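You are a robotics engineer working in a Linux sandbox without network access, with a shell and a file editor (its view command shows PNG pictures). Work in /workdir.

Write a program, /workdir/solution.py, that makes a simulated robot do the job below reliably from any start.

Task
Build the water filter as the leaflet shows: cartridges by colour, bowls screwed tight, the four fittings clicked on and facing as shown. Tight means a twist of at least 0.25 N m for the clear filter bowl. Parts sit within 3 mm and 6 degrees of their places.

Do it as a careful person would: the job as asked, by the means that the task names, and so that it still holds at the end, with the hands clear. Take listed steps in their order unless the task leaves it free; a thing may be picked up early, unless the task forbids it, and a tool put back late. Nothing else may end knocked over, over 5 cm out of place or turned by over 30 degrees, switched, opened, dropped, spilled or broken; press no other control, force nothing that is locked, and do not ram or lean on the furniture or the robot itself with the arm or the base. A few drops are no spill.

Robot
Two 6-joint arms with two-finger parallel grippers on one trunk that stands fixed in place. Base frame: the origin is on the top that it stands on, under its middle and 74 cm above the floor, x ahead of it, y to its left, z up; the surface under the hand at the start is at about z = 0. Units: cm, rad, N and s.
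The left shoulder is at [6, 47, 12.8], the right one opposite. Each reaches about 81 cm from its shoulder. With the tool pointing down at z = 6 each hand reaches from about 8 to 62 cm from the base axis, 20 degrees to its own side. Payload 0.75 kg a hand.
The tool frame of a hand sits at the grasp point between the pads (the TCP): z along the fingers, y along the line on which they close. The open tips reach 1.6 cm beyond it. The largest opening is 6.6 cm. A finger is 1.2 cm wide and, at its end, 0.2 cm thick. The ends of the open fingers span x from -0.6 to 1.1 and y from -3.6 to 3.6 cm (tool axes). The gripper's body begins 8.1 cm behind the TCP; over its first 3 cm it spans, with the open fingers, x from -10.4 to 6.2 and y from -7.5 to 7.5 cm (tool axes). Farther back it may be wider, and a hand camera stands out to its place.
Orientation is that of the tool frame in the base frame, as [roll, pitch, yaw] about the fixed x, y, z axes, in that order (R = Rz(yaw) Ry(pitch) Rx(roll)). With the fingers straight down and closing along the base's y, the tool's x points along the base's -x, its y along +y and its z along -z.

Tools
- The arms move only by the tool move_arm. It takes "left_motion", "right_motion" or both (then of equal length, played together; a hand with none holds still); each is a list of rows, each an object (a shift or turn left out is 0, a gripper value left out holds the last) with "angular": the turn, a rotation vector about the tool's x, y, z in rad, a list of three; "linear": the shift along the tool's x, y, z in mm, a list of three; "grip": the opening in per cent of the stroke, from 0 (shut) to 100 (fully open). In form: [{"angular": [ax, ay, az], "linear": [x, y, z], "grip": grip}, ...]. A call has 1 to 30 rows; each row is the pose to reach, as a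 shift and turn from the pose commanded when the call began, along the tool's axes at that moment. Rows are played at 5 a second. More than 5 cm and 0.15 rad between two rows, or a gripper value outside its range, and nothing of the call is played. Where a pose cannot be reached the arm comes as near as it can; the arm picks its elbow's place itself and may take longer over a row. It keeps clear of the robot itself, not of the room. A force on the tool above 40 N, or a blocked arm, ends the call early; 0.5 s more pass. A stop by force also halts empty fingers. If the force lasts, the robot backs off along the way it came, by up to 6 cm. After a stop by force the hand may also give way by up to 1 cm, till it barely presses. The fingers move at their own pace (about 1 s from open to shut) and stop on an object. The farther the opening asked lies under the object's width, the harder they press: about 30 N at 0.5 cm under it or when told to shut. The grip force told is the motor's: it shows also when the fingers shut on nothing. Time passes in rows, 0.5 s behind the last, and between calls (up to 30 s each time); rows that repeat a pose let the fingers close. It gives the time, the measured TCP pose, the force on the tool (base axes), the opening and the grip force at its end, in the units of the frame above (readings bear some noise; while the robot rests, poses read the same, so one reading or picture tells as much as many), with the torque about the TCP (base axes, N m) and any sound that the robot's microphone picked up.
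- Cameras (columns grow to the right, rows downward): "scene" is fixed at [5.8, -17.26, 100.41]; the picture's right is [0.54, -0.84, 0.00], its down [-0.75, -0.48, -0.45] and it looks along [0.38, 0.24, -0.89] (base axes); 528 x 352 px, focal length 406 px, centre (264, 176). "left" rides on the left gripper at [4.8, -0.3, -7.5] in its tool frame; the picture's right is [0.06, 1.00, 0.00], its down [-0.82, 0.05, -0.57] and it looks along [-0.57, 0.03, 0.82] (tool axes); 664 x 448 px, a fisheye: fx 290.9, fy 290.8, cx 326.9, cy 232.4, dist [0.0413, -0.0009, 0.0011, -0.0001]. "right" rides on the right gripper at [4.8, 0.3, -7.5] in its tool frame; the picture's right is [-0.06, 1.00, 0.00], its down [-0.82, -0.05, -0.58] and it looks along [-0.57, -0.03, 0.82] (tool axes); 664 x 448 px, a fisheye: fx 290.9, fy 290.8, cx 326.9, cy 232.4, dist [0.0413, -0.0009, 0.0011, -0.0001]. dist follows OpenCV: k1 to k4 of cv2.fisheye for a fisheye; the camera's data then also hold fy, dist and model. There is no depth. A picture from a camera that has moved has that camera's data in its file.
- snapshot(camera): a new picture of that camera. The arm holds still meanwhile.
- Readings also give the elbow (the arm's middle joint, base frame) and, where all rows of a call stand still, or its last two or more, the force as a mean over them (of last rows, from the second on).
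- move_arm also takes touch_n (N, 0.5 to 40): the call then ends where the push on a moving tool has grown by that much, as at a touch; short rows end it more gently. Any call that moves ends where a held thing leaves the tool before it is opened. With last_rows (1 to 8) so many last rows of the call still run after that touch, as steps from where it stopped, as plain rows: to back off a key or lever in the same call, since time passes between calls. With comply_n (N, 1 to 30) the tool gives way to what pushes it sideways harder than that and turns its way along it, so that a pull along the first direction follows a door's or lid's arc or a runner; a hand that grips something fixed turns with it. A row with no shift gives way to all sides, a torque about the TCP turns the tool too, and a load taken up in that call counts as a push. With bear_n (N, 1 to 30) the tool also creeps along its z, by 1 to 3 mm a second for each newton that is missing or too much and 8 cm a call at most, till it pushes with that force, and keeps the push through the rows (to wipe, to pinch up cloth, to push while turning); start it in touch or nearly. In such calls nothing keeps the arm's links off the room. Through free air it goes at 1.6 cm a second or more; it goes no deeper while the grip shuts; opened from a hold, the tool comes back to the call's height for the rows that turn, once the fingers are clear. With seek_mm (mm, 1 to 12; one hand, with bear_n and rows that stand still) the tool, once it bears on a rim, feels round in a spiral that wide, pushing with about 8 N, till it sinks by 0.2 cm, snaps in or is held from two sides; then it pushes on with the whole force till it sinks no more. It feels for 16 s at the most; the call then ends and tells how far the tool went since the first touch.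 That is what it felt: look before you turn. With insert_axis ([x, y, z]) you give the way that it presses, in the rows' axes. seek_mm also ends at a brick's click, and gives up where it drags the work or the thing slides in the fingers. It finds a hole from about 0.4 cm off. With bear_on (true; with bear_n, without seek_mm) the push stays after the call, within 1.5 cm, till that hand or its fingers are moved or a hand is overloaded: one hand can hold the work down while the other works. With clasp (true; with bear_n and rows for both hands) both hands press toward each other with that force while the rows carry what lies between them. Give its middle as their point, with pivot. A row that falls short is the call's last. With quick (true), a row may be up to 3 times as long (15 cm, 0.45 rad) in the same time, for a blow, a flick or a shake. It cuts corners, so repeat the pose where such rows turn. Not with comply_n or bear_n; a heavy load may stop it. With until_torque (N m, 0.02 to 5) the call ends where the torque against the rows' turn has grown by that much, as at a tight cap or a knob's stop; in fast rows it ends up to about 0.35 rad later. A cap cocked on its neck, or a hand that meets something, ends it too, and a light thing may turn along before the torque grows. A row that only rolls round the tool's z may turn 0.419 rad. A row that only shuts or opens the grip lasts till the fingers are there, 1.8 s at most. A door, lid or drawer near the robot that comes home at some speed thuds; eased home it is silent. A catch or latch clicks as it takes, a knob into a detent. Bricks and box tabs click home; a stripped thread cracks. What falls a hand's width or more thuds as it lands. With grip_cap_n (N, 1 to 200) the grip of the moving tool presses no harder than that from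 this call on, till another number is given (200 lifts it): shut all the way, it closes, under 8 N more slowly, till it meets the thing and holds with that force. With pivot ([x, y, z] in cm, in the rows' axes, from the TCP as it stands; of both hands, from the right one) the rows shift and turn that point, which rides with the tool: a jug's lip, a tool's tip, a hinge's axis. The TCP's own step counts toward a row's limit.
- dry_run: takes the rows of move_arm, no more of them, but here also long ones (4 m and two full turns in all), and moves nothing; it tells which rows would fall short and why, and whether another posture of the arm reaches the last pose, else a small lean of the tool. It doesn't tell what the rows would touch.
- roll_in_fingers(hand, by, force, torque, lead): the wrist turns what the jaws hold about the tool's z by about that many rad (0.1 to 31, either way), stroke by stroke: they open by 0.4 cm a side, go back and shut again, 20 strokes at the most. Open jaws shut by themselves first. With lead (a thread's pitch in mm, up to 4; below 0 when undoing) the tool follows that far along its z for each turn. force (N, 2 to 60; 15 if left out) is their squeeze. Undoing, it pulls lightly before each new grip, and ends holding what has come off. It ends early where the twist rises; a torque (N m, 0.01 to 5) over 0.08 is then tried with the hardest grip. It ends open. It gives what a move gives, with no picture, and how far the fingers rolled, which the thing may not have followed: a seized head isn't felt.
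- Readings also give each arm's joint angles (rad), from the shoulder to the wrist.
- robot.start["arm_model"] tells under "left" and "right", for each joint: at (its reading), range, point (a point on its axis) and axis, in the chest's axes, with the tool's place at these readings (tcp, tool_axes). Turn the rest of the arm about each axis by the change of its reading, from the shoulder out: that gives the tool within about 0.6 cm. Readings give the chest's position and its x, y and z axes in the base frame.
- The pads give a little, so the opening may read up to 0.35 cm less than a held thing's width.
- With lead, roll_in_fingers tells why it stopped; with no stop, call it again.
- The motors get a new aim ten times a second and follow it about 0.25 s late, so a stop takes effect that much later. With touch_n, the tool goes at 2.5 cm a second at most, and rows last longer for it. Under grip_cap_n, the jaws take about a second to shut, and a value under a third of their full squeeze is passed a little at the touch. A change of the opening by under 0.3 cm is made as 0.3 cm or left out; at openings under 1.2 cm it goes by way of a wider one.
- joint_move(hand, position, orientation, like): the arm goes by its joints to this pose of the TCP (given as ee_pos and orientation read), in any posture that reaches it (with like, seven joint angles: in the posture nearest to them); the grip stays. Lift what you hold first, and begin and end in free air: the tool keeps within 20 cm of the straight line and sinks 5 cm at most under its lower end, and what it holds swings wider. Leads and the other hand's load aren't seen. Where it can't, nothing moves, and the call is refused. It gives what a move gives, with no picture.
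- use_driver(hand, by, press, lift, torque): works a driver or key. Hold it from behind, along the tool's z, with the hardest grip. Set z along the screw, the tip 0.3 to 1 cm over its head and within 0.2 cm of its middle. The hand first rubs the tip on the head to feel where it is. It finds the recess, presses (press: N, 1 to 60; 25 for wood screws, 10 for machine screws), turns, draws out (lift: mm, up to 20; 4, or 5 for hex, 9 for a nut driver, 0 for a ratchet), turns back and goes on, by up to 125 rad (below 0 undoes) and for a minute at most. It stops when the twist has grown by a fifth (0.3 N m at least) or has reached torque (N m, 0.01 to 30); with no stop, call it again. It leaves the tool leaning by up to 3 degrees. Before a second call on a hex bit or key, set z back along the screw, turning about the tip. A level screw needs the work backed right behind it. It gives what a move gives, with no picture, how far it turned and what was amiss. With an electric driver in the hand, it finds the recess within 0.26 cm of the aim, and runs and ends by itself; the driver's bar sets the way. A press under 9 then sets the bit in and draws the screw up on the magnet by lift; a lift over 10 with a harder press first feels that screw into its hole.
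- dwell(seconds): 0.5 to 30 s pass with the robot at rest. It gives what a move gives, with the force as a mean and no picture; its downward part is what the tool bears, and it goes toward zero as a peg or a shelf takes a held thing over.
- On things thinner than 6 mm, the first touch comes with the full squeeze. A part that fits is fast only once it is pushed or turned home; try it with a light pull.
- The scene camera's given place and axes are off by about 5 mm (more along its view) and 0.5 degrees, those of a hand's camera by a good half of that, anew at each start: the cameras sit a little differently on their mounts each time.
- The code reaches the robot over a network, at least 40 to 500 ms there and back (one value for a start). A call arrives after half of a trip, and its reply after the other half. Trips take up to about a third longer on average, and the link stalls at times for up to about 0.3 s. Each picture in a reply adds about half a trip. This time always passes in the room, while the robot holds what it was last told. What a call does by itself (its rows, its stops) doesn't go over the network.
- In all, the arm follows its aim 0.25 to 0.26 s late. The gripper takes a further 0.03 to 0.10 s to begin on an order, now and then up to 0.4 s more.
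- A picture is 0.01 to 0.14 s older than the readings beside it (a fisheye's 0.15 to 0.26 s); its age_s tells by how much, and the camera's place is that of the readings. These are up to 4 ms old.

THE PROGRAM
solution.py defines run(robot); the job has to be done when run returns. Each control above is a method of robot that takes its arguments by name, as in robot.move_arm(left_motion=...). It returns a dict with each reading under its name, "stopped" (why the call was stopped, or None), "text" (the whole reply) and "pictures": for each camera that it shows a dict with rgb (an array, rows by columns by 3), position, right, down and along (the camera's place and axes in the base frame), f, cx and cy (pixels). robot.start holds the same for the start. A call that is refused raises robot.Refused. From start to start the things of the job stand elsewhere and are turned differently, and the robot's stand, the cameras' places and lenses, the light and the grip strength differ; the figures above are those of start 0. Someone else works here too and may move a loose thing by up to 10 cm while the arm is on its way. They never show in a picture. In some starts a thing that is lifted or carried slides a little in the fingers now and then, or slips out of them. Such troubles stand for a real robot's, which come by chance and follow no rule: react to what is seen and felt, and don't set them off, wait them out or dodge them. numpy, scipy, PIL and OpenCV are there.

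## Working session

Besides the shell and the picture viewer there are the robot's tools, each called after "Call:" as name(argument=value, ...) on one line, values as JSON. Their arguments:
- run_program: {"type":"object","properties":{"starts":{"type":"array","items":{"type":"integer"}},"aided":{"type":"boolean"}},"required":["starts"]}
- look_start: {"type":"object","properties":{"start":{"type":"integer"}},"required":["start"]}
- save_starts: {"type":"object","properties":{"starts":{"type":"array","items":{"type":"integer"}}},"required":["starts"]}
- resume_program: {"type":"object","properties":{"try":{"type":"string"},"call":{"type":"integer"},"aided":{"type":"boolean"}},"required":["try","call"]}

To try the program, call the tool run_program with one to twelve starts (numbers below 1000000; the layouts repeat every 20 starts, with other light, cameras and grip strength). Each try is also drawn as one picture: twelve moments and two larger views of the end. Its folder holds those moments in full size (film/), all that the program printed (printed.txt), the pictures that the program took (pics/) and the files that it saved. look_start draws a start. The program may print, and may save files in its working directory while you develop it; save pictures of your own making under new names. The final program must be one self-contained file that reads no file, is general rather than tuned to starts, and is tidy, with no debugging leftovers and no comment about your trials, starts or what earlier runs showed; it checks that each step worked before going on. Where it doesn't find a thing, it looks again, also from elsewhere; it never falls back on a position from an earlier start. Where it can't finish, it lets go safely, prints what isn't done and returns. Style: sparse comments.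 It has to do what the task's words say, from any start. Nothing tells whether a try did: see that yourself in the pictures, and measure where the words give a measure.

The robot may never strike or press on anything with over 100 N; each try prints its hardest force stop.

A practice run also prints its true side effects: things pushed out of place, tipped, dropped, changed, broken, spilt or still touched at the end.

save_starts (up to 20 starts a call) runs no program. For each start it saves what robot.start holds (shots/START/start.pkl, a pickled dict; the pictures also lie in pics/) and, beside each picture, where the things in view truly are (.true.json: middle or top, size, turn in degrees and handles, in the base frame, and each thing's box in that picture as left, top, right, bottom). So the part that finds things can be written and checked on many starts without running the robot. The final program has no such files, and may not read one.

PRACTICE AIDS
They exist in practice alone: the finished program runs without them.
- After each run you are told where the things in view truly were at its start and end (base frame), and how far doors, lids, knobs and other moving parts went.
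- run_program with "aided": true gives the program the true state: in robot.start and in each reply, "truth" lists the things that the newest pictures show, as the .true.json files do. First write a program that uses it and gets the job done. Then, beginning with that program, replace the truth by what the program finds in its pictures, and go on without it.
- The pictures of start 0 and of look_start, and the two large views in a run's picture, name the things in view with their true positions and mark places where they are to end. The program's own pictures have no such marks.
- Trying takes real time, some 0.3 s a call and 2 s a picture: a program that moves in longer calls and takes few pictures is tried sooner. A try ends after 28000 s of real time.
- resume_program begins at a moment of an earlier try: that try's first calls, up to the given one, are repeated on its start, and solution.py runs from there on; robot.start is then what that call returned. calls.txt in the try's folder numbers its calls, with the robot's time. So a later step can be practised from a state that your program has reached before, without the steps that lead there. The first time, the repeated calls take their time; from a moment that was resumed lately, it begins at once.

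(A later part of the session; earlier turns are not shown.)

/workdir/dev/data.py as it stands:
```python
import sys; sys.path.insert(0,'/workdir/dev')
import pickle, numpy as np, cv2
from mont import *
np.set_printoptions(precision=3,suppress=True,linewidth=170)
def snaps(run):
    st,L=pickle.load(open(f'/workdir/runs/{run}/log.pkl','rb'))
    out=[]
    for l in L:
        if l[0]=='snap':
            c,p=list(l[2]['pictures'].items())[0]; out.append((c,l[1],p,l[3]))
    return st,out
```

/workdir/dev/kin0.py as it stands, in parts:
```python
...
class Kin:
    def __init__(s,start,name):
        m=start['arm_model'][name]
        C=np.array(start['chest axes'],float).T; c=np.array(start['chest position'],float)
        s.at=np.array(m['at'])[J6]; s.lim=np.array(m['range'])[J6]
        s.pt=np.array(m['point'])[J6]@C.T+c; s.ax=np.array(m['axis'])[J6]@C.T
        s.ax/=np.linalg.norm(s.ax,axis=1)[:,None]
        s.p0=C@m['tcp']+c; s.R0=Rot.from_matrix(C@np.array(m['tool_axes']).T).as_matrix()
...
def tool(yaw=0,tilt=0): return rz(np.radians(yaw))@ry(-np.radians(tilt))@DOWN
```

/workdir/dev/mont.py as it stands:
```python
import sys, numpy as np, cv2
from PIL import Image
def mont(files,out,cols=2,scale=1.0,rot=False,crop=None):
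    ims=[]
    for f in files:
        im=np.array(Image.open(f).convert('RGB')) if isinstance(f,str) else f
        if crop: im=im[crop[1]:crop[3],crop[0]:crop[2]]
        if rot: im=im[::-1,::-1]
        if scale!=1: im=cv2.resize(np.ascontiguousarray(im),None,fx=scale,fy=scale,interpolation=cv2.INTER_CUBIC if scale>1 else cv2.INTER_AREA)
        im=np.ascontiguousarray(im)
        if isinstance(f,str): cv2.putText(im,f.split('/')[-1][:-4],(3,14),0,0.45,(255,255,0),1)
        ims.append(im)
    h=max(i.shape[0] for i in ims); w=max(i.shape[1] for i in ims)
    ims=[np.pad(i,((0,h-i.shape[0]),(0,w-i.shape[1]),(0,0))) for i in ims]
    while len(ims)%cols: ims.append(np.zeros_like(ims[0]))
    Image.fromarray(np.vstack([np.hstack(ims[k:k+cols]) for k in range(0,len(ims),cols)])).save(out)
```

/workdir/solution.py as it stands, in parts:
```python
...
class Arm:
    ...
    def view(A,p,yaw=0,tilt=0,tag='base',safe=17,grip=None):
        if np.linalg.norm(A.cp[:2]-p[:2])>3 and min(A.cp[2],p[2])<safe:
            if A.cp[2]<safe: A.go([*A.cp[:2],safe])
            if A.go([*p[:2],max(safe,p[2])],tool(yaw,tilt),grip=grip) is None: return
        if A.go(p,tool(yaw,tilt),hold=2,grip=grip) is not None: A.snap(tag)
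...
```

View /workdir/v/a.png

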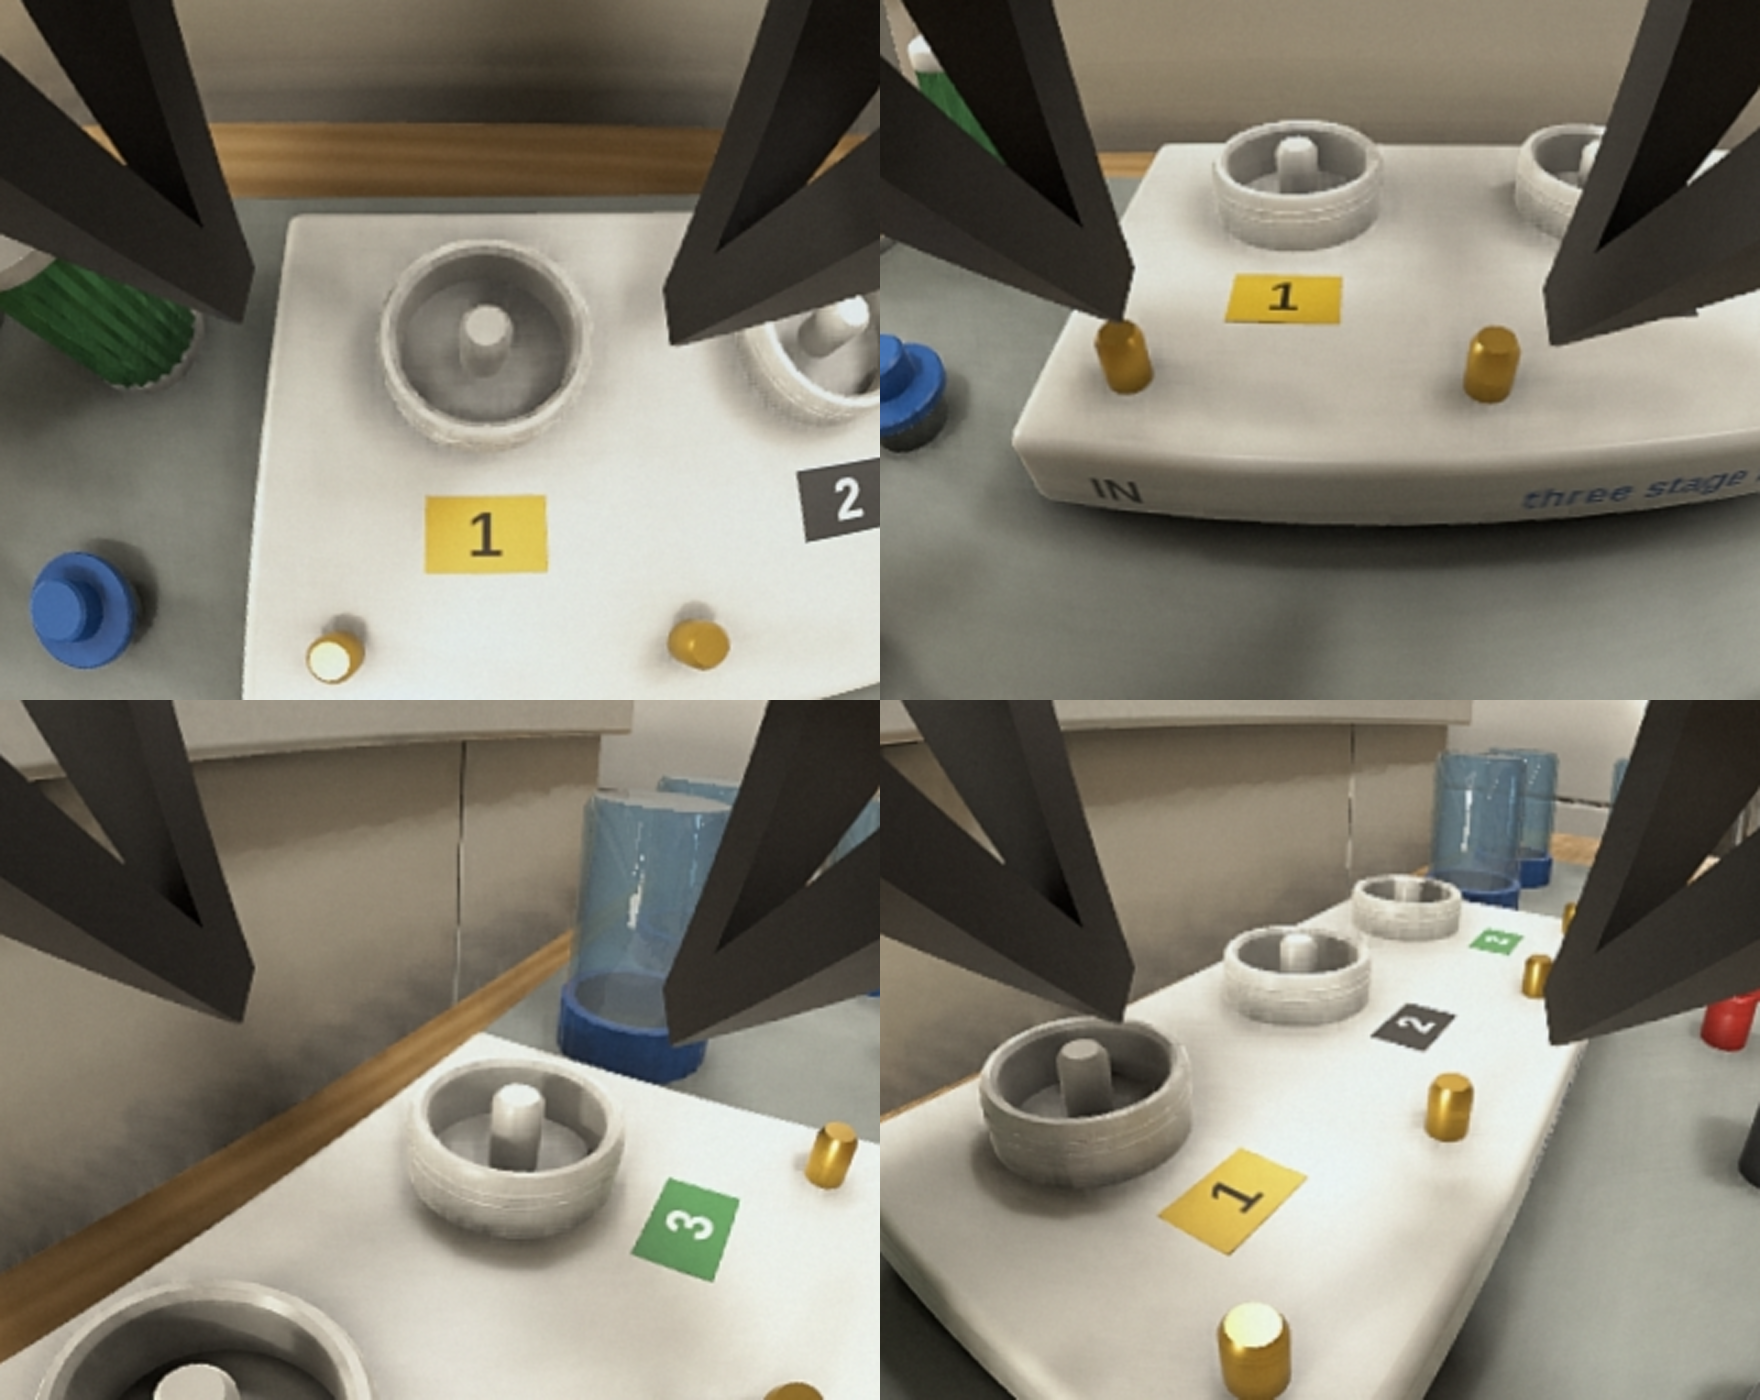

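```bash
cd /workdir; mkdir -p src; cat > src/a_geom.py <<'E'
import cv2
import numpy as np
from scipy.spatial import ConvexHull
from scipy.spatial.transform import Rotation

X, Y, Z = np.eye(3)


def turn(w):
    return cv2.Rodrigues(np.array(w, float))[0]


def turn_of(R):
    return Rotation.from_matrix(R).as_rotvec()


def frame(p=(0, 0, 0), R=np.eye(3)):
    T = np.eye(4)
    T[:3, :3], T[:3, 3] = R, p
    return T


def inv(T):
    return frame(-T[:3, :3].T @ T[:3, 3], T[:3, :3].T)


def carry(T, P):
    return np.asarray(P, float) @ T[:3, :3].T + T[:3, 3]


def twist(x, about=(0, 0, 0)):
    """Shift x[:3] and turn x[3:6] about a point."""
    R = turn(x[3:6])
    return frame(x[:3] + about - R @ about, R)


def unit(v):
    return v / (np.linalg.norm(v, axis=-1, keepdims=True) + 1e-12)


def norm(v):
    return float(np.linalg.norm(v))
E
cat > src/b_vision.py <<'E'


class Solid:
    """A convex piece of one colour."""

    def __init__(self, points, colour=None, weight=1.0):
        hull = ConvexHull(points)
        self.colour, self.weight = colour, weight
        self.points = hull.points[hull.vertices]
        self.centre = (self.points.min(0) + self.points.max(0)) / 2
        self.radius = np.linalg.norm(self.points - self.centre, axis=1).max()
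        self.planes, face = np.unique(hull.equations.round(6), axis=0, return_inverse=True)
        face = face.ravel()
        f, k = np.nonzero(face[:, None] < face[hull.neighbors])
        self.faces = np.c_[face[f], face[hull.neighbors[f, k]]]
        self.a = hull.points[hull.simplices[f, (k + 1) % 3]]
        self.b = hull.points[hull.simplices[f, (k + 2) % 3]]

    def outline(self, eye, step):
        """Points on the silhouette, `step` radians apart, with their outward normals."""
        front = self.planes[:, :3] @ eye + self.planes[:, 3] > 0
        rim = front[self.faces[:, 0]] != front[self.faces[:, 1]]
        a, b = self.a[rim], self.b[rim]
        n = np.cross(a - eye, b - eye)
        span = np.arctan2(np.linalg.norm(n, axis=1), np.sum((a - eye) * (b - eye), axis=1))
        n = unit(n) * np.sign(n @ (eye - self.centre))[:, None]
        run = np.cumsum(span)
        at = np.arange(step / 2, span.sum(), max(step, span.sum() / 160))
        i = np.searchsorted(run, at)
        return b[i] + (a[i] - b[i]) * ((run[i] - at) / span[i])[:, None], n[i]

    def hit(self, eye, rays):
        """Distance along each ray at which it enters the piece."""
        depth = np.full(len(rays), np.inf)
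        to = self.centre - eye
        near = np.nonzero(to @ to - np.maximum(rays @ to, 0) ** 2 < self.radius ** 2)[0]
        slope = rays[near] @ self.planes[:, :3].T + 1e-12
        t = -(self.planes[:, :3] @ eye + self.planes[:, 3]) / slope
        enter = np.where(slope < 0, t, 0).max(1)
        through = enter < np.where(slope > 0, t, np.inf).min(1)
        depth[near[through]] = enter[through]
        return depth


def lathe(profile, colour=None, at=(0, 0, 0), axis=Z, weight=1.0, sides=32):
    """A convex solid of revolution from (radius, height) pairs."""
    u = unit(np.cross(axis, X if abs(axis[0]) < 0.9 else Y))
    a = np.arange(sides)[:, None] * 2 * np.pi / sides
    circle = np.cos(a) * u + np.sin(a) * np.cross(axis, u)
    return Solid(np.vstack([circle * r + axis * h + at for r, h in profile]), colour, weight)


def block(low, high, colour=None, bevel=0.0, weight=1.0):
    """A box; a bevel rounds its edges."""
    signs = np.array([[x, y, z] for x in (-1, 1) for y in (-1, 1) for z in (-1, 1)])
    middle, half = np.add(low, high) / 2, np.subtract(high, low) / 2 - bevel
    ball = unit(np.array([[x, y, z] for x in (0, 1) for y in (0, 1) for z in (0, 1)][1:], float))
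    return Solid(np.vstack([middle + s * (half + bevel * ball) for s in signs]), colour, weight)


COLOURS = {
    'red': (lambda r, g, b: r - np.maximum(g, b), 0.5),
    'blue': (lambda r, g, b: b - r, 0.45),
    'yellow': (lambda r, g, b: (r + g) / 2 - b, 0.35),
    'green': (lambda r, g, b: g - r, 0.25),
    'dark': (lambda r, g, b: -np.maximum(np.maximum(r, g), b), None),
    'white': (lambda r, g, b: 1.5 * np.minimum(np.minimum(r, g), b), None),
}


class View:
    """A picture with its camera; `read` is the camera's pose as the robot tells it."""

    def __init__(self, picture):
        self.rgb = np.asarray(picture['rgb'], np.float32)
        self.size = np.array(self.rgb.shape[1::-1])
        axes = np.array([picture[k] for k in ('right', 'down', 'along')], float).T
        self.read = frame(picture['position'], Rotation.from_matrix(axes).as_matrix())
        self.f = np.array([picture['f'], picture.get('fy', picture['f'])])
        self.c = np.array([picture['cx'], picture['cy']]) - 0.5
        self.dist = picture.get('dist')
        self.fisheye = picture.get('model') == 'fisheye'
        self.balance = np.ones(3, np.float32)

    def bend(self, angle):
        if not self.fisheye:
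            return np.tan(np.minimum(angle, 1.5))
        return angle * np.polyval(np.r_[self.dist[::-1], 1], angle ** 2)

    def pixel(self, P):
        off = np.hypot(P[..., 0], P[..., 1]) + 1e-12
        return P[..., :2] * (self.bend(np.arctan2(off, P[..., 2])) / off)[..., None] * self.f + self.c

    def ray(self, uv):
        xy = (np.asarray(uv, float) - self.c) / self.f
        table = np.linspace(0, 1.5, 600)
        angle = np.interp(np.linalg.norm(xy, axis=-1), self.bend(table), table)[..., None]
        return np.concatenate([unit(xy) * np.sin(angle), np.cos(angle)], axis=-1)

    def inside(self, uv, margin=4):
        ok = np.all((uv > margin) & (uv < self.size - 1 - margin), axis=-1)
        return ok & (np.linalg.norm(uv - self.c, axis=-1) < self.size[0] / 2 - 8) if self.fisheye else ok

    def sample(self, uv):
        uv = uv.astype(np.float32)
        return cv2.remap(self.rgb, uv[..., 0], uv[..., 1], cv2.INTER_LINEAR, borderMode=cv2.BORDER_REPLICATE)

    def shade(self, colour, rgb=None):
        """How much each pixel is of a colour."""
        rgb = np.log((self.rgb if rgb is None else rgb) * self.balance + 12)
        return COLOURS[colour][0](rgb[..., 0], rgb[..., 1], rgb[..., 2])


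def first_hit(scene, rays):
    """For rays of the camera: the depth and colour of the first piece of the scene they meet."""
    depth, colour = np.full(len(rays), np.inf), np.full(len(rays), '', object)
    for pieces, T in scene:
        eye, local = inv(T)[:3, 3], rays @ T[:3, :3]
        for piece in pieces:
            d = piece.hit(eye, local)
            nearer = d < depth
            depth[nearer], colour[nearer] = d[nearer], piece.colour
    return depth, colour


class Edges:
    """The visible outline of a model at pose T in the camera's frame."""

    def __init__(self, view, pieces, T, others=(), spacing=3.0):
        self.view = view
        eye = inv(T)[:3, 3]
        found = [(*p.outline(eye, spacing / view.f[0]), i) for i, p in enumerate(pieces) if p.colour and p.weight]
        P, N = np.vstack([f[0] for f in found]), np.vstack([f[1] for f in found])
        index = np.concatenate([np.full(len(f[0]), f[2]) for f in found])
        colour = np.array([p.colour for p in pieces], object)[index]
        Pc, Nc = carry(T, P), N @ T[:3, :3].T
        uv, depth = view.pixel(Pc), np.linalg.norm(Pc, axis=1)
        scene = [(pieces, T), *others]
        _, colour_in = first_hit(scene, unit(unit(Pc) - 2 * Nc / view.f[0]))
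        depth_on, _ = first_hit(scene, unit(unit(Pc) + 0.3 * Nc / view.f[0]))
        depth_out, colour_out = first_hit(scene, unit(unit(Pc) + 3 * Nc / view.f[0]))
        seen = view.inside(uv) & (colour_in == colour) & (colour_out != colour) & (depth_on > depth - 0.05)
        seen &= (depth_out > depth) | (np.not_equal(colour_out, None) & (depth_out > depth - 0.5))
        along = view.pixel(Pc + 0.01 * unit(np.cross(Pc, Nc))) - uv
        normal = unit(along[:, ::-1] * [1, -1])
        normal *= np.sign(np.sum(normal * (view.pixel(Pc + 0.01 * Nc) - uv), axis=1))[:, None]
        self.P, self.uv, self.normal = P[seen], uv[seen], normal[seen]
        self.colour, self.index = colour[seen], index[seen]
        self.weight = np.array([p.weight for p in pieces])[self.index]

    def response(self, uv, reach):
        """Strength of an edge of the right kind at whole pixels along each normal."""
        steps = np.arange(-reach - 2, reach + 3)
        line = uv[:, None] + steps[:, None] * self.normal[:, None]
        side = self.normal[:, None, ::-1] * [1, -1]
        rgb = sum(self.view.sample(line + k * side) for k in (-1, 0, 1)) / 3
        change = np.linalg.norm(rgb[:, 2:] - rgb[:, :-2], axis=2)
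        score = np.zeros((len(uv), 2 * reach + 1))
        for colour in set(self.colour):
            mine = self.colour == colour
            shade, least = self.view.shade(colour, rgb[mine]), COLOURS[colour][1]
            score[mine] = shade[:, :-4] - shade[:, 4:]
            if least:
                score[mine] *= np.clip(2 * shade[:, :-4] / least - 1, 0, 1) * np.clip(1.5 - shade[:, 4:] / np.maximum(shade[:, :-4], 0.01), 0.5, 1)
        return np.clip(score, 0, 0.6) * self.view.inside(line[:, 2:-2], 2), change

    def search(self, reach):
        """Looks along each normal for the edge; keeps its pixel and how sure it is."""
        if not len(self.P):
            self.found, self.sure = self.uv, self.weight
            return
        score, change = self.response(self.uv, reach)
        left, mid, right = change[:, :-2], change[:, 1:-1], change[:, 2:]
        offset = np.arange(-reach, reach + 1)
        peak = score * (mid >= left) * (mid > right) * np.clip(mid / 12, 0, 1) * (mid / (mid.max(1, keepdims=True) + 1e-6)) ** 0.3
        i, k = np.arange(len(score)), np.argmax(peak * np.exp(-0.5 * (offset / reach) ** 2), axis=1)
        fine = 0.5 * (left[i, k] - right[i, k]) / np.minimum(left[i, k] - 2 * mid[i, k] + right[i, k], -1e-6)
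        self.found = self.uv + (offset[k] + np.clip(fine, -0.5, 0.5))[:, None] * self.normal
        self.sure = np.clip((peak[i, k] - 0.08) / 0.2, 0, 1)

    def misfit(self, T):
        return np.sum((self.view.pixel(carry(T, self.P)) - self.found) * self.normal, axis=1)
E
cat > dev/vis.py <<'E'
import sys; sys.path.insert(0,'/workdir/dev')
from data import *
for _f in ['a_geom','b_vision']: exec(compile(open(f'/workdir/src/{_f}.py').read(),_f,'exec'))
def draw(view,items,scale=2,crop=None,flip=True):
    im=cv2.resize(view.rgb.astype(np.uint8),None,fx=scale,fy=scale,interpolation=cv2.INTER_CUBIC)
    for e in items:
        for i,u in enumerate(e.uv):
            cv2.circle(im,tuple(np.round(((u+.5)*scale-.5)*8).astype(int)),6,(0,255,255),-1,cv2.LINE_AA,3)
            if hasattr(e,'found') and e.sure[i]>0.3: cv2.circle(im,tuple(np.round(((e.found[i]+.5)*scale-.5)*8).astype(int)),5,(255,0,255),-1,cv2.LINE_AA,3)
    if flip: im=im[::-1,::-1]
    if crop: im=im[int(crop[1]*scale):int(crop[3]*scale),int(crop[0]*scale):int(crop[2]*scale)]
    return np.ascontiguousarray(im)
E
cat > /tmp/t.py <<'E'
import sys; sys.path.insert(0,'/workdir/dev')
from vis import *
st,S=snaps('004_start0')
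# triangulate hand-picked points roughly on the plane
B=frame([40.4,-2.5,1.0],turn([0,0,np.radians(1.0)]))
v=View(S[2][2])
def pick(v,x,y,z):
    uv=np.array([663-(132+x/2.2),447-(130+y/2.2)]); d=v.read[:3,:3]@v.ray(uv); o=v.read[:3,3]
    return carry(inv(B),o+d*(z+1-o[2])/d[2])
for n,x,y,z in [('corner',292,215,2.7),('edge',243,690,2.7),('lab',427,496,2.7),('lab',546,496,2.7),('lab',548,571,2.7),('lab',426,573,2.7),('lab2',797,470,2.7),('lab2',806,540,2.7),('pin',329,661,4),('pin',706,645,4),('spig',487,325,4.5),('rimL',385,335,4.3),('rimR',585,335,4.3)]:
    print(n,pick(v,x,y,z))
ims=[np.ascontiguousarray(S[i][2]['rgb'][::-1,::-1]) for i in range(24,28)]
ims=[(255*(im/255.)**0.6).astype(np.uint8) for im in ims]
mont(ims,'v/a.png',2,1.25)
print([S[i][3]['left_opening'] for i in range(24,29)])
E
python3 /tmp/t.py
```

```text
corner [ 5.781 13.147  2.7  ]
edge [-5.777 12.632  2.7  ]
lab [-1.2    9.108  2.7  ]
lab [-1.134  6.565  2.7  ]
lab [-2.758  6.524  2.7  ]
lab [-2.858  9.042  2.7  ]
lab2 [-0.834  0.591  2.7  ]
lab2 [-2.494  0.578  2.7  ]
pin [-4.721 10.676  4.   ]
pin [-4.411  3.643  4.   ]
spig [2.127 7.979 4.5  ]
rimL [ 1.89  10.105  4.3  ]
rimR [2.026 5.889 4.3  ]
[4.99, 3.29, 1.7, 0.0, 6.55]
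```

View /workdir/v/a.png

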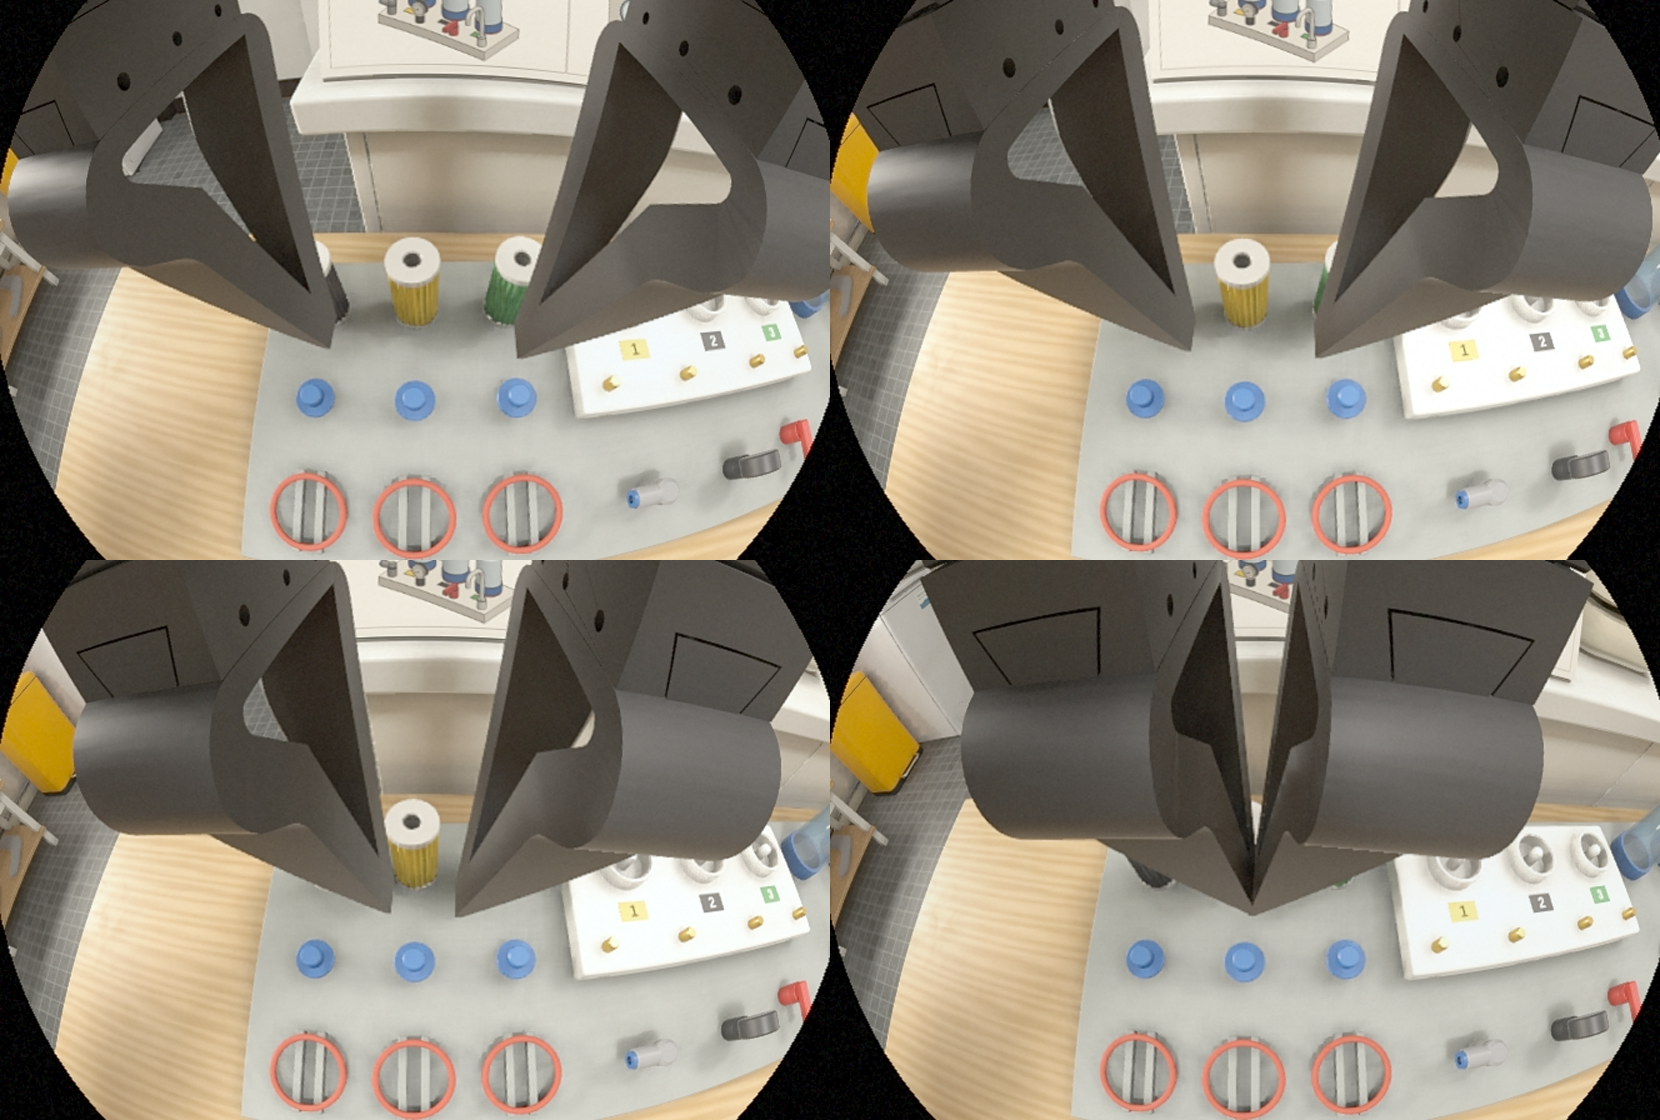

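```bash
cd /workdir; cat > /tmp/t.py <<'E'
import sys; sys.path.insert(0,'/workdir/dev')
from vis import *
st,S=snaps('004_start0')
def toolT(r,n): return frame(r[n+'_ee_pos'],Rotation.from_euler('xyz',r[n+'_orientation']).as_matrix())
v=View(S[24][2]); M=inv(toolT(S[24][3],'left'))@v.read; print(M)
for i in [25,5,10]: print((inv(toolT(S[i][3],'left'))@View(S[i][2]).read)[:3,3])
op=[4.99,3.29,1.7,0]
def tri(pts,side):
    A=[];b=[]
    for o,p in zip(op,pts):
        if p is None: continue
        uv=np.array([663-p[0]/1.25,447-p[1]/1.25]); d=M[:3,:3]@v.ray(uv); c=M[:3,3]-side*Y*o/2
        P=np.eye(3)-np.outer(d,d); A.append(P); b.append(P@c)
    A=np.vstack(A);b=np.concatenate(b); x=np.linalg.lstsq(A,b,rcond=None)[0]; return x,np.abs(A@x-b).max()
for n,s,p in [('tip',1,[(330,348),(360,351),(391,352),(423,355)]),('tipR',-1,[(518,358),(486,357),(456,357),(423,355)]),
 ('tipfar',1,[(335,320),(364,324),(394,326),None]),
 ('holetip',1,[(307,292),(343,296),(378,298),None]),('holetop',1,[(245,35),(288,30),(335,25),(390,28)]),
 ('top',1,[(270,30),(306,22),(346,14),None]),
 ('bump',1,[(195,262),(243,263),(297,263),(378,266)]),
 ('junction',1,[(105,252),(165,270),(252,273),None]),
 ('cylout',1,[(8,200),(38,202),(74,203),(132,200)]),
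 ('cylin',1,[(87,200),(142,198),(210,195),(319,190)]),
 ('cylbot',1,[(35,243),(65,258),(115,272),(190,277)]),
 ('cyltop',1,[(18,155),(48,148),(88,142),(147,130)]),
 ('sq',1,[(53,101),(106,85),(166,67),(268,48)]),
 ]: print(n,*tri(p,s))
import pickle
ims=[]
for i in range(20):
    s=pickle.load(open(f'shots/{i}/start.pkl','rb'))
    for c in ['left','right']:
        p=s['pictures'][c]; m=inv(toolT(s,c))@View(p).read
        if i<4: print(i,c,m[:3,3],p['f'],p['fy'],p['cx'],p['cy'],p['dist'],p['rgb'].shape)
    ims.append(s['pictures']['left']['rgb'][::-1,::-1])
mont(ims,'v/a.png',5,0.5)
E
python3 /tmp/t.py
```

```text
[[ 0.061 -0.817 -0.574  4.699]
 [ 0.998  0.049  0.037 -0.285]
 [-0.003 -0.575  0.818 -7.49 ]
 [ 0.     0.     0.     1.   ]]
[ 4.734 -0.282 -7.499]
[ 4.757 -0.254 -7.479]
[ 4.743 -0.314 -7.484]
tip [ 1.187 -0.107  1.401] 0.01926885278594037
tipR [ 1.2   -0.108  1.372] 0.014785487534537678
tipfar [ 0.419 -0.122  1.322] 0.032877235352495204
holetip [ 0.723  0.063 -0.646] 0.02072303259254238
holetop [-1.143  0.568 -5.701] 0.06205708009451705
top [-2.564  0.76  -5.418] 0.08498079843871675
bump [ 2.355  0.407 -4.111] 0.07189549444930443
junction [ 3.373  0.168 -5.492] 0.07055769552534574
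cylout [ 2.897  2.337 -5.816] 0.06055185150120357
cylin [ 2.895  0.567 -5.787] 0.02975754136053599
cylbot [ 3.395  1.555 -5.505] 0.15373850259759436
cyltop [ 2.384  2.308 -6.143] 0.027337778154150616
sq [ 2.353  0.917 -6.654] 0.02491896276020089
0 left [ 4.742 -0.278 -7.489] 290.9 290.8 326.9 232.4 [ 0.041 -0.001  0.001 -0.   ] (448, 664, 3)
0 right [ 4.758  0.297 -7.551] 290.9 290.8 326.9 232.4 [ 0.041 -0.001  0.001 -0.   ] (448, 664, 3)
1 left [ 4.812 -0.229 -7.419] 290.9 290.8 326.9 232.4 [ 0.041 -0.001  0.001 -0.   ] (448, 664, 3)
1 right [ 4.748  0.277 -7.54 ] 290.9 290.8 326.9 232.4 [ 0.041 -0.001  0.001 -0.   ] (448, 664, 3)
2 left [ 4.792 -0.318 -7.459] 290.9 290.8 326.9 232.4 [ 0.041 -0.001  0.001 -0.   ] (448, 664, 3)
2 right [ 4.768  0.243 -7.56 ] 290.9 290.8 326.9 232.4 [ 0.041 -0.001  0.001 -0.   ] (448, 664, 3)
3 left [ 4.777 -0.338 -7.47 ] 290.9 290.8 326.9 232.4 [ 0.041 -0.001  0.001 -0.   ] (448, 664, 3)
3 right [ 4.763  0.302 -7.56 ] 290.9 290.8 326.9 232.4 [ 0.041 -0.001  0.001 -0.   ] (448, 664, 3)
```

View /workdir/v/a.png

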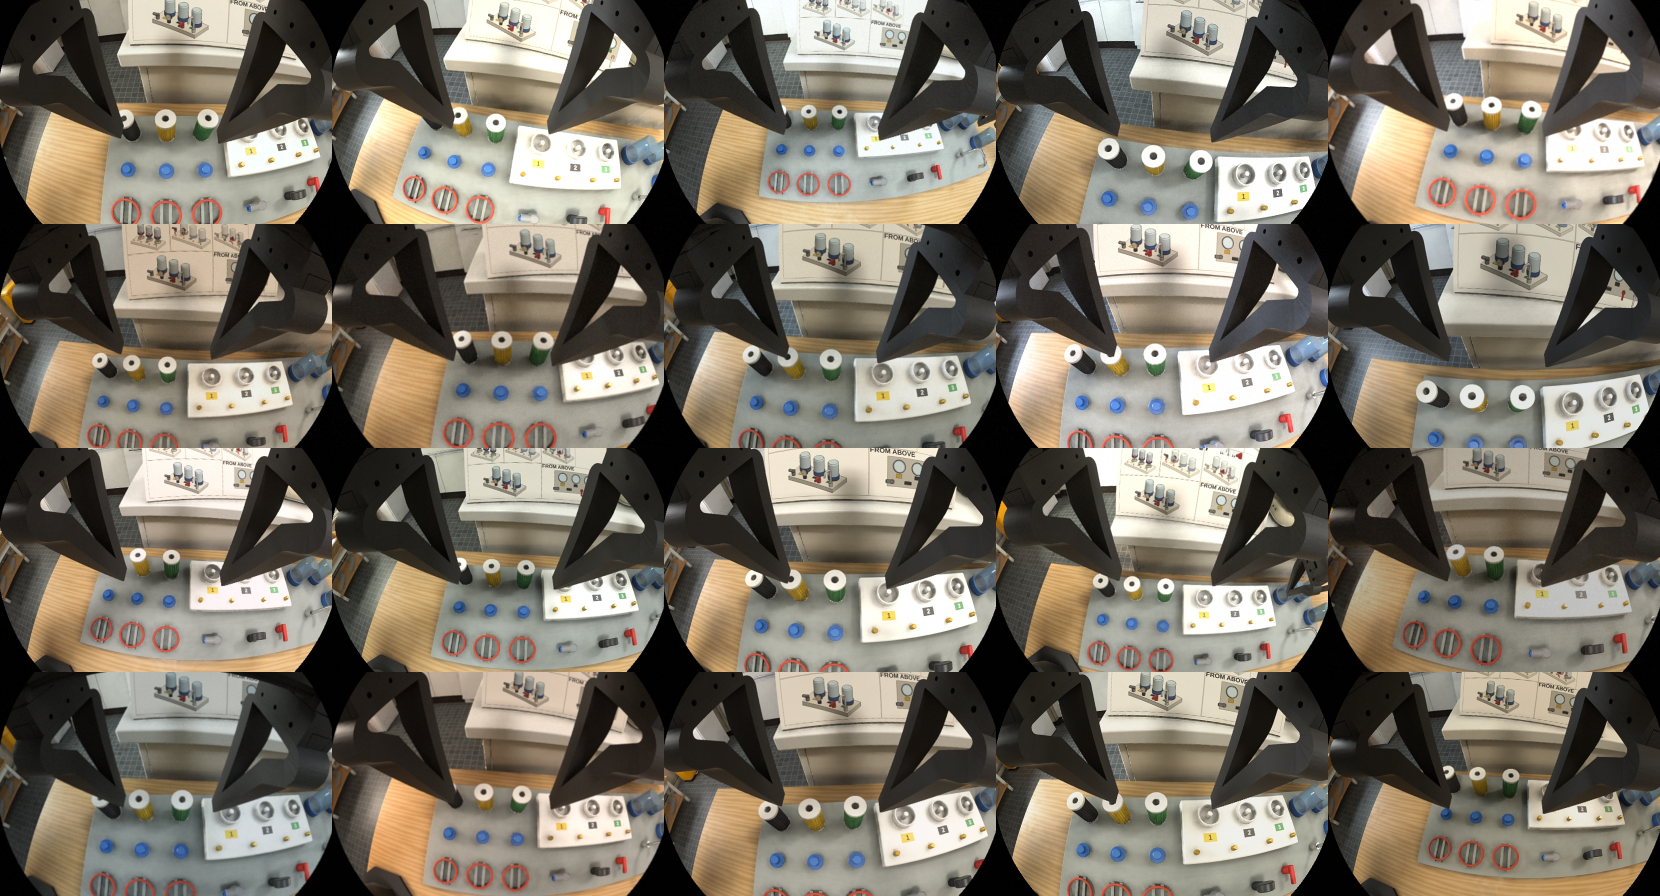

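```bash
cd /workdir; cat >> src/b_vision.py <<'E'


def settle(sights, x, spread, reaches=(10, 6, 3, 2)):
    """Fits parameters x, whose prior is zero with the given spread, to the edges in pictures.

    A sight is (view, pieces, place, others): place(x) is the pose of the pieces in the camera's frame,
    others(x) lists what else is in view. Gives x, its covariance and the edges with their agreement.
    """
    x, prior = np.array(x, float), np.diag(1 / np.square(spread))
    for reach in reaches:
        edges = [Edges(view, pieces, place(x), others(x)) for view, pieces, place, others in sights]
        for e in edges:
            e.search(reach)
        sure = np.concatenate([e.sure * e.weight for e in edges])

        def misfit(x):
            return np.concatenate([e.misfit(sight[2](x)) for e, sight in zip(edges, sights)])

        r = misfit(x)
        J = np.array([misfit(x + 1e-4 * d) - r for d in np.eye(len(x))]).T / 1e-4
        step = np.zeros(len(x))
        for width in np.geomspace(reach, max(0.6, reach / 4), 6):
            w = sure / (1 + ((r + J @ step) / width) ** 2) ** 2 / (4 * max(0.6, reach / 4) ** 2)
            H = J.T @ (J * w[:, None]) + prior
            step = -np.linalg.solve(H, J.T @ (w * r) + prior @ x)
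        x += step
    for e, sight in zip(edges, sights):
        e.good = (np.abs(e.misfit(sight[2](x))) < 1.2) & (e.sure > 0.3)
    return x, np.linalg.inv(H), edges


def best_turn(view, pieces, T, others, reach=36, rolls=(-0.08, -0.04, 0, 0.04, 0.08)):
    """The turn of the camera's frame that lays a model's outline best on the picture's edges."""
    e = Edges(view, pieces, T, others, spacing=5.0)
    if len(e.P) < 8:
        return np.zeros(3)
    grads = {}
    for colour in set(e.colour):
        shade, least = view.shade(colour), COLOURS[colour][1]
        shade = cv2.GaussianBlur(np.clip(shade, 0.3 * least, 1.5 * least) if least else shade, (0, 0), 2.0)
        grads[colour] = np.dstack([cv2.Sobel(shade, cv2.CV_32F, 1, 0), cv2.Sobel(shade, cv2.CV_32F, 0, 1)])
    grid = np.arange(-reach, reach + 1, 3) / view.f[0]
    turns = np.array([[a, b, c] for a in grid for b in grid for c in rolls])
    uv = view.pixel(carry(T, e.P) @ Rotation.from_rotvec(turns).as_matrix().transpose(0, 2, 1)).astype(np.float32)
    score = np.zeros(len(turns))
    for colour, grad in grads.items():
        mine = e.colour == colour
        g = cv2.remap(grad, uv[:, mine, 0], uv[:, mine, 1], cv2.INTER_NEAREST)
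        score += np.clip(-np.sum(g * e.normal[mine], axis=2), 0, 0.5) @ e.weight[mine]
    return turns[np.argmax(score * (1 - 0.1 * np.sum(turns[:, :2] ** 2, axis=1) / grid[-1] ** 2))]
E
cat > /tmp/t.py <<'E'
import sys; sys.path.insert(0,'/workdir/dev')
from vis import *
import time
st,S=snaps('004_start0')
def toolT(r,n): return frame(r[n+'_ee_pos'],Rotation.from_euler('xyz',r[n+'_orientation']).as_matrix())
B=frame([40.4,-2.5,1.0],turn([0,0,np.radians(1.0)]))
FING=Solid([[1.3,-0.2,1.5],[0.3,-0.2,1.4],[1.3,0.2,1.5],[3.5,0.1,-5.5],[-2.7,0.65,-5.4],[3.5,1.6,-5.5],[3.0,2.5,-5.8],[2.2,2.5,-8],[-2.7,0.65,-8],[-2.7,2.5,-8],[2.2,0.6,-8]])
FINGR=Solid(FING.points*[1,-1,1])
D0=dict(h=2.6,bev=0.2,sx=2.4,sy=8.2,lx=-1.8,lw=1.3,lh=0.8,px=-4.4,p1=11.0,p2=3.7,pr=0.5,ph=1.3,pc=0.15,ch=1.6,cr=2.2,ci=1.95)
def base(d):
    h=d['h']
    P=[block([-6.4,-13.8,0],[6.4,13.8,h],'white',d['bev'],0.3)]
    for k,c in zip((1,0,-1),('yellow','dark','green')):
        P.append(block([d['lx']-d['lh'],k*d['sy']-d['lw'],h-0.01],[d['lx']+d['lh'],k*d['sy']+d['lw'],h+0.01],c))
    for y in (d['p1'],d['p2'],-d['p2'],-d['p1']):
        P.append(lathe([(d['pr'],0),(d['pr'],d['ph']-d['pc']*1.7),(d['pr']-d['pc'],d['ph'])],'yellow',(d['px'],y,h)))
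    for k in (1,0,-1):
        P.append(lathe([(d['cr'],0),(d['cr'],d['ch'])],'white',(d['sx'],k*d['sy'],h),weight=0))
    return P
P=base(D0)
idx=list(range(13))+list(range(29,36))+[20,21,23,36,37,38,39,40]
res={};ims=[]
for i in idx:
    t=time.time()
    c,tag,p,r=S[i]; v=View(p); M=inv(toolT(r,c))@v.read; o=r[c+'_opening']
    oth=[([FING],inv(M)@frame(Y*o/2)),([FINGR],inv(M)@frame(-Y*o/2))]
    T0=inv(v.read)@B
    w=best_turn(v,P,T0,oth); t1=time.time()-t
    x,C,e=settle([(v,P,lambda x:twist(x)@T0,lambda x:oth)],np.r_[0,0,0,w],[1,1,1,.07,.07,.07],(12,8,5,3,2))
    T=twist(x)@T0; cam=B@inv(T); tool=cam@inv(M); tr=toolT(r,c)
    print(i,c,len(e[0].P),'%.2f'%e[0].good.mean(),'dp',tool[:3,3]-tr[:3,3],'dR',np.degrees(turn_of(tool[:3,:3]@tr[:3,:3].T)).round(1),'%.2f %.2f'%(t1,time.time()-t))
    res[i]=(T,oth); ims.append(draw(v,e,1))
mont(ims[:12],'v/a.png',3,1)
pickle.dump(res,open('/tmp/res.pkl','wb'))
E
python3 /tmp/t.py
```

```text
0 left 279 0.47 dp [ 0.283 -0.463 -0.375] dR [ 3.9  1.3 -2.2] 0.10 0.12
1 left 247 0.55 dp [-0.462 -0.024 -0.447] dR [ 0.7 -4.2 -2.3] 0.05 0.07
2 left 268 0.57 dp [-0.18   0.213 -0.358] dR [ 0.5 -3.7 -2.2] 0.05 0.07
3 left 274 0.41 dp [ 0.575 -0.243 -0.272] dR [ 3.4  1.9 -1.3] 0.05 0.07
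4 left 194 0.74 dp [ 0.352 -0.03   0.432] dR [ 2.3  2.6 -1.3] 0.04 0.06
5 left 224 0.54 dp [ 0.032 -0.13   0.08 ] dR [ 0.7 -0.2 -2.1] 0.05 0.06
6 left 184 0.60 dp [-0.118 -0.217 -0.706] dR [ 1.2 -4.5 -1.7] 0.05 0.07
7 left 145 0.67 dp [ 0.363  0.488 -0.106] dR [ 0.9 -1.6 -1.6] 0.04 0.06
8 left 244 0.54 dp [ 0.519 -0.373  0.394] dR [ 3.4  2.3 -0. ] 0.05 0.07
9 left 313 0.41 dp [-0.311 -0.681  0.033] dR [ 2.3 -0.1 -2.4] 0.07 0.09
10 left 213 0.60 dp [-0.364  0.691 -0.67 ] dR [ 0.8 -1.9 -2.2] 0.05 0.07
11 left 308 0.57 dp [ 0.555 -0.751 -0.058] dR [ 0.7  4.  -2.3] 0.07 0.09
12 left 232 0.47 dp [ 0.881  0.016 -0.07 ] dR [3.9 2.2 0.9] 0.04 0.06
29 right 282 0.38 dp [ 0.115 -0.113 -1.385] dR [-2.5 -0.9 -0.8] 0.06 0.08
30 right 252 0.59 dp [-0.398 -0.255 -0.764] dR [-1.5 -4.9 -0.5] 0.05 0.07
31 right 269 0.53 dp [ 0.301  0.036 -0.18 ] dR [-1.5  0.3 -0.3] 0.06 0.08
32 right 219 0.61 dp [0.219 0.049 0.104] dR [-2.5  1.1 -0.9] 0.05 0.07
33 right 214 0.57 dp [-0.117 -0.238 -0.769] dR [-1.7 -3.6 -0.6] 0.05 0.07
34 right 166 0.75 dp [ 0.384 -0.437 -0.426] dR [-1.8  0.1 -0.6] 0.04 0.06
35 right 121 0.67 dp [-0.034 -0.318 -0.809] dR [-1.4 -3.3 -0.3] 0.03 0.05
20 left 113 0.51 dp [ 0.522 -0.032  0.21 ] dR [2.8 0.4 2.7] 0.03 0.04
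21 left 166 0.59 dp [ 0.473 -0.596  0.1  ] dR [3.6 2.2 1.5] 0.03 0.05
23 left 155 0.70 dp [ 0.002 -0.509  0.415] dR [ 2.2  1.  -0.9] 0.03 0.05
36 right 151 0.59 dp [-0.492  0.094  0.452] dR [-1.2 -0.2 -0.4] 0.04 0.06
37 right 181 0.66 dp [-0.226  0.189  0.433] dR [-2.   1.2 -0.1] 0.04 0.06
38 right 112 0.43 dp [ 0.907 -0.131 -0.136] dR [-1.2 -0.7 -0.1] 0.03 0.05
39 right 151 0.50 dp [ 0.424 -0.131 -0.357] dR [-1.4  0.7  0.5] 0.04 0.06
40 right 76 0.72 dp [0.201 0.426 0.007] dR [-2.1 -0.2 -3.4] 0.02 0.04
```

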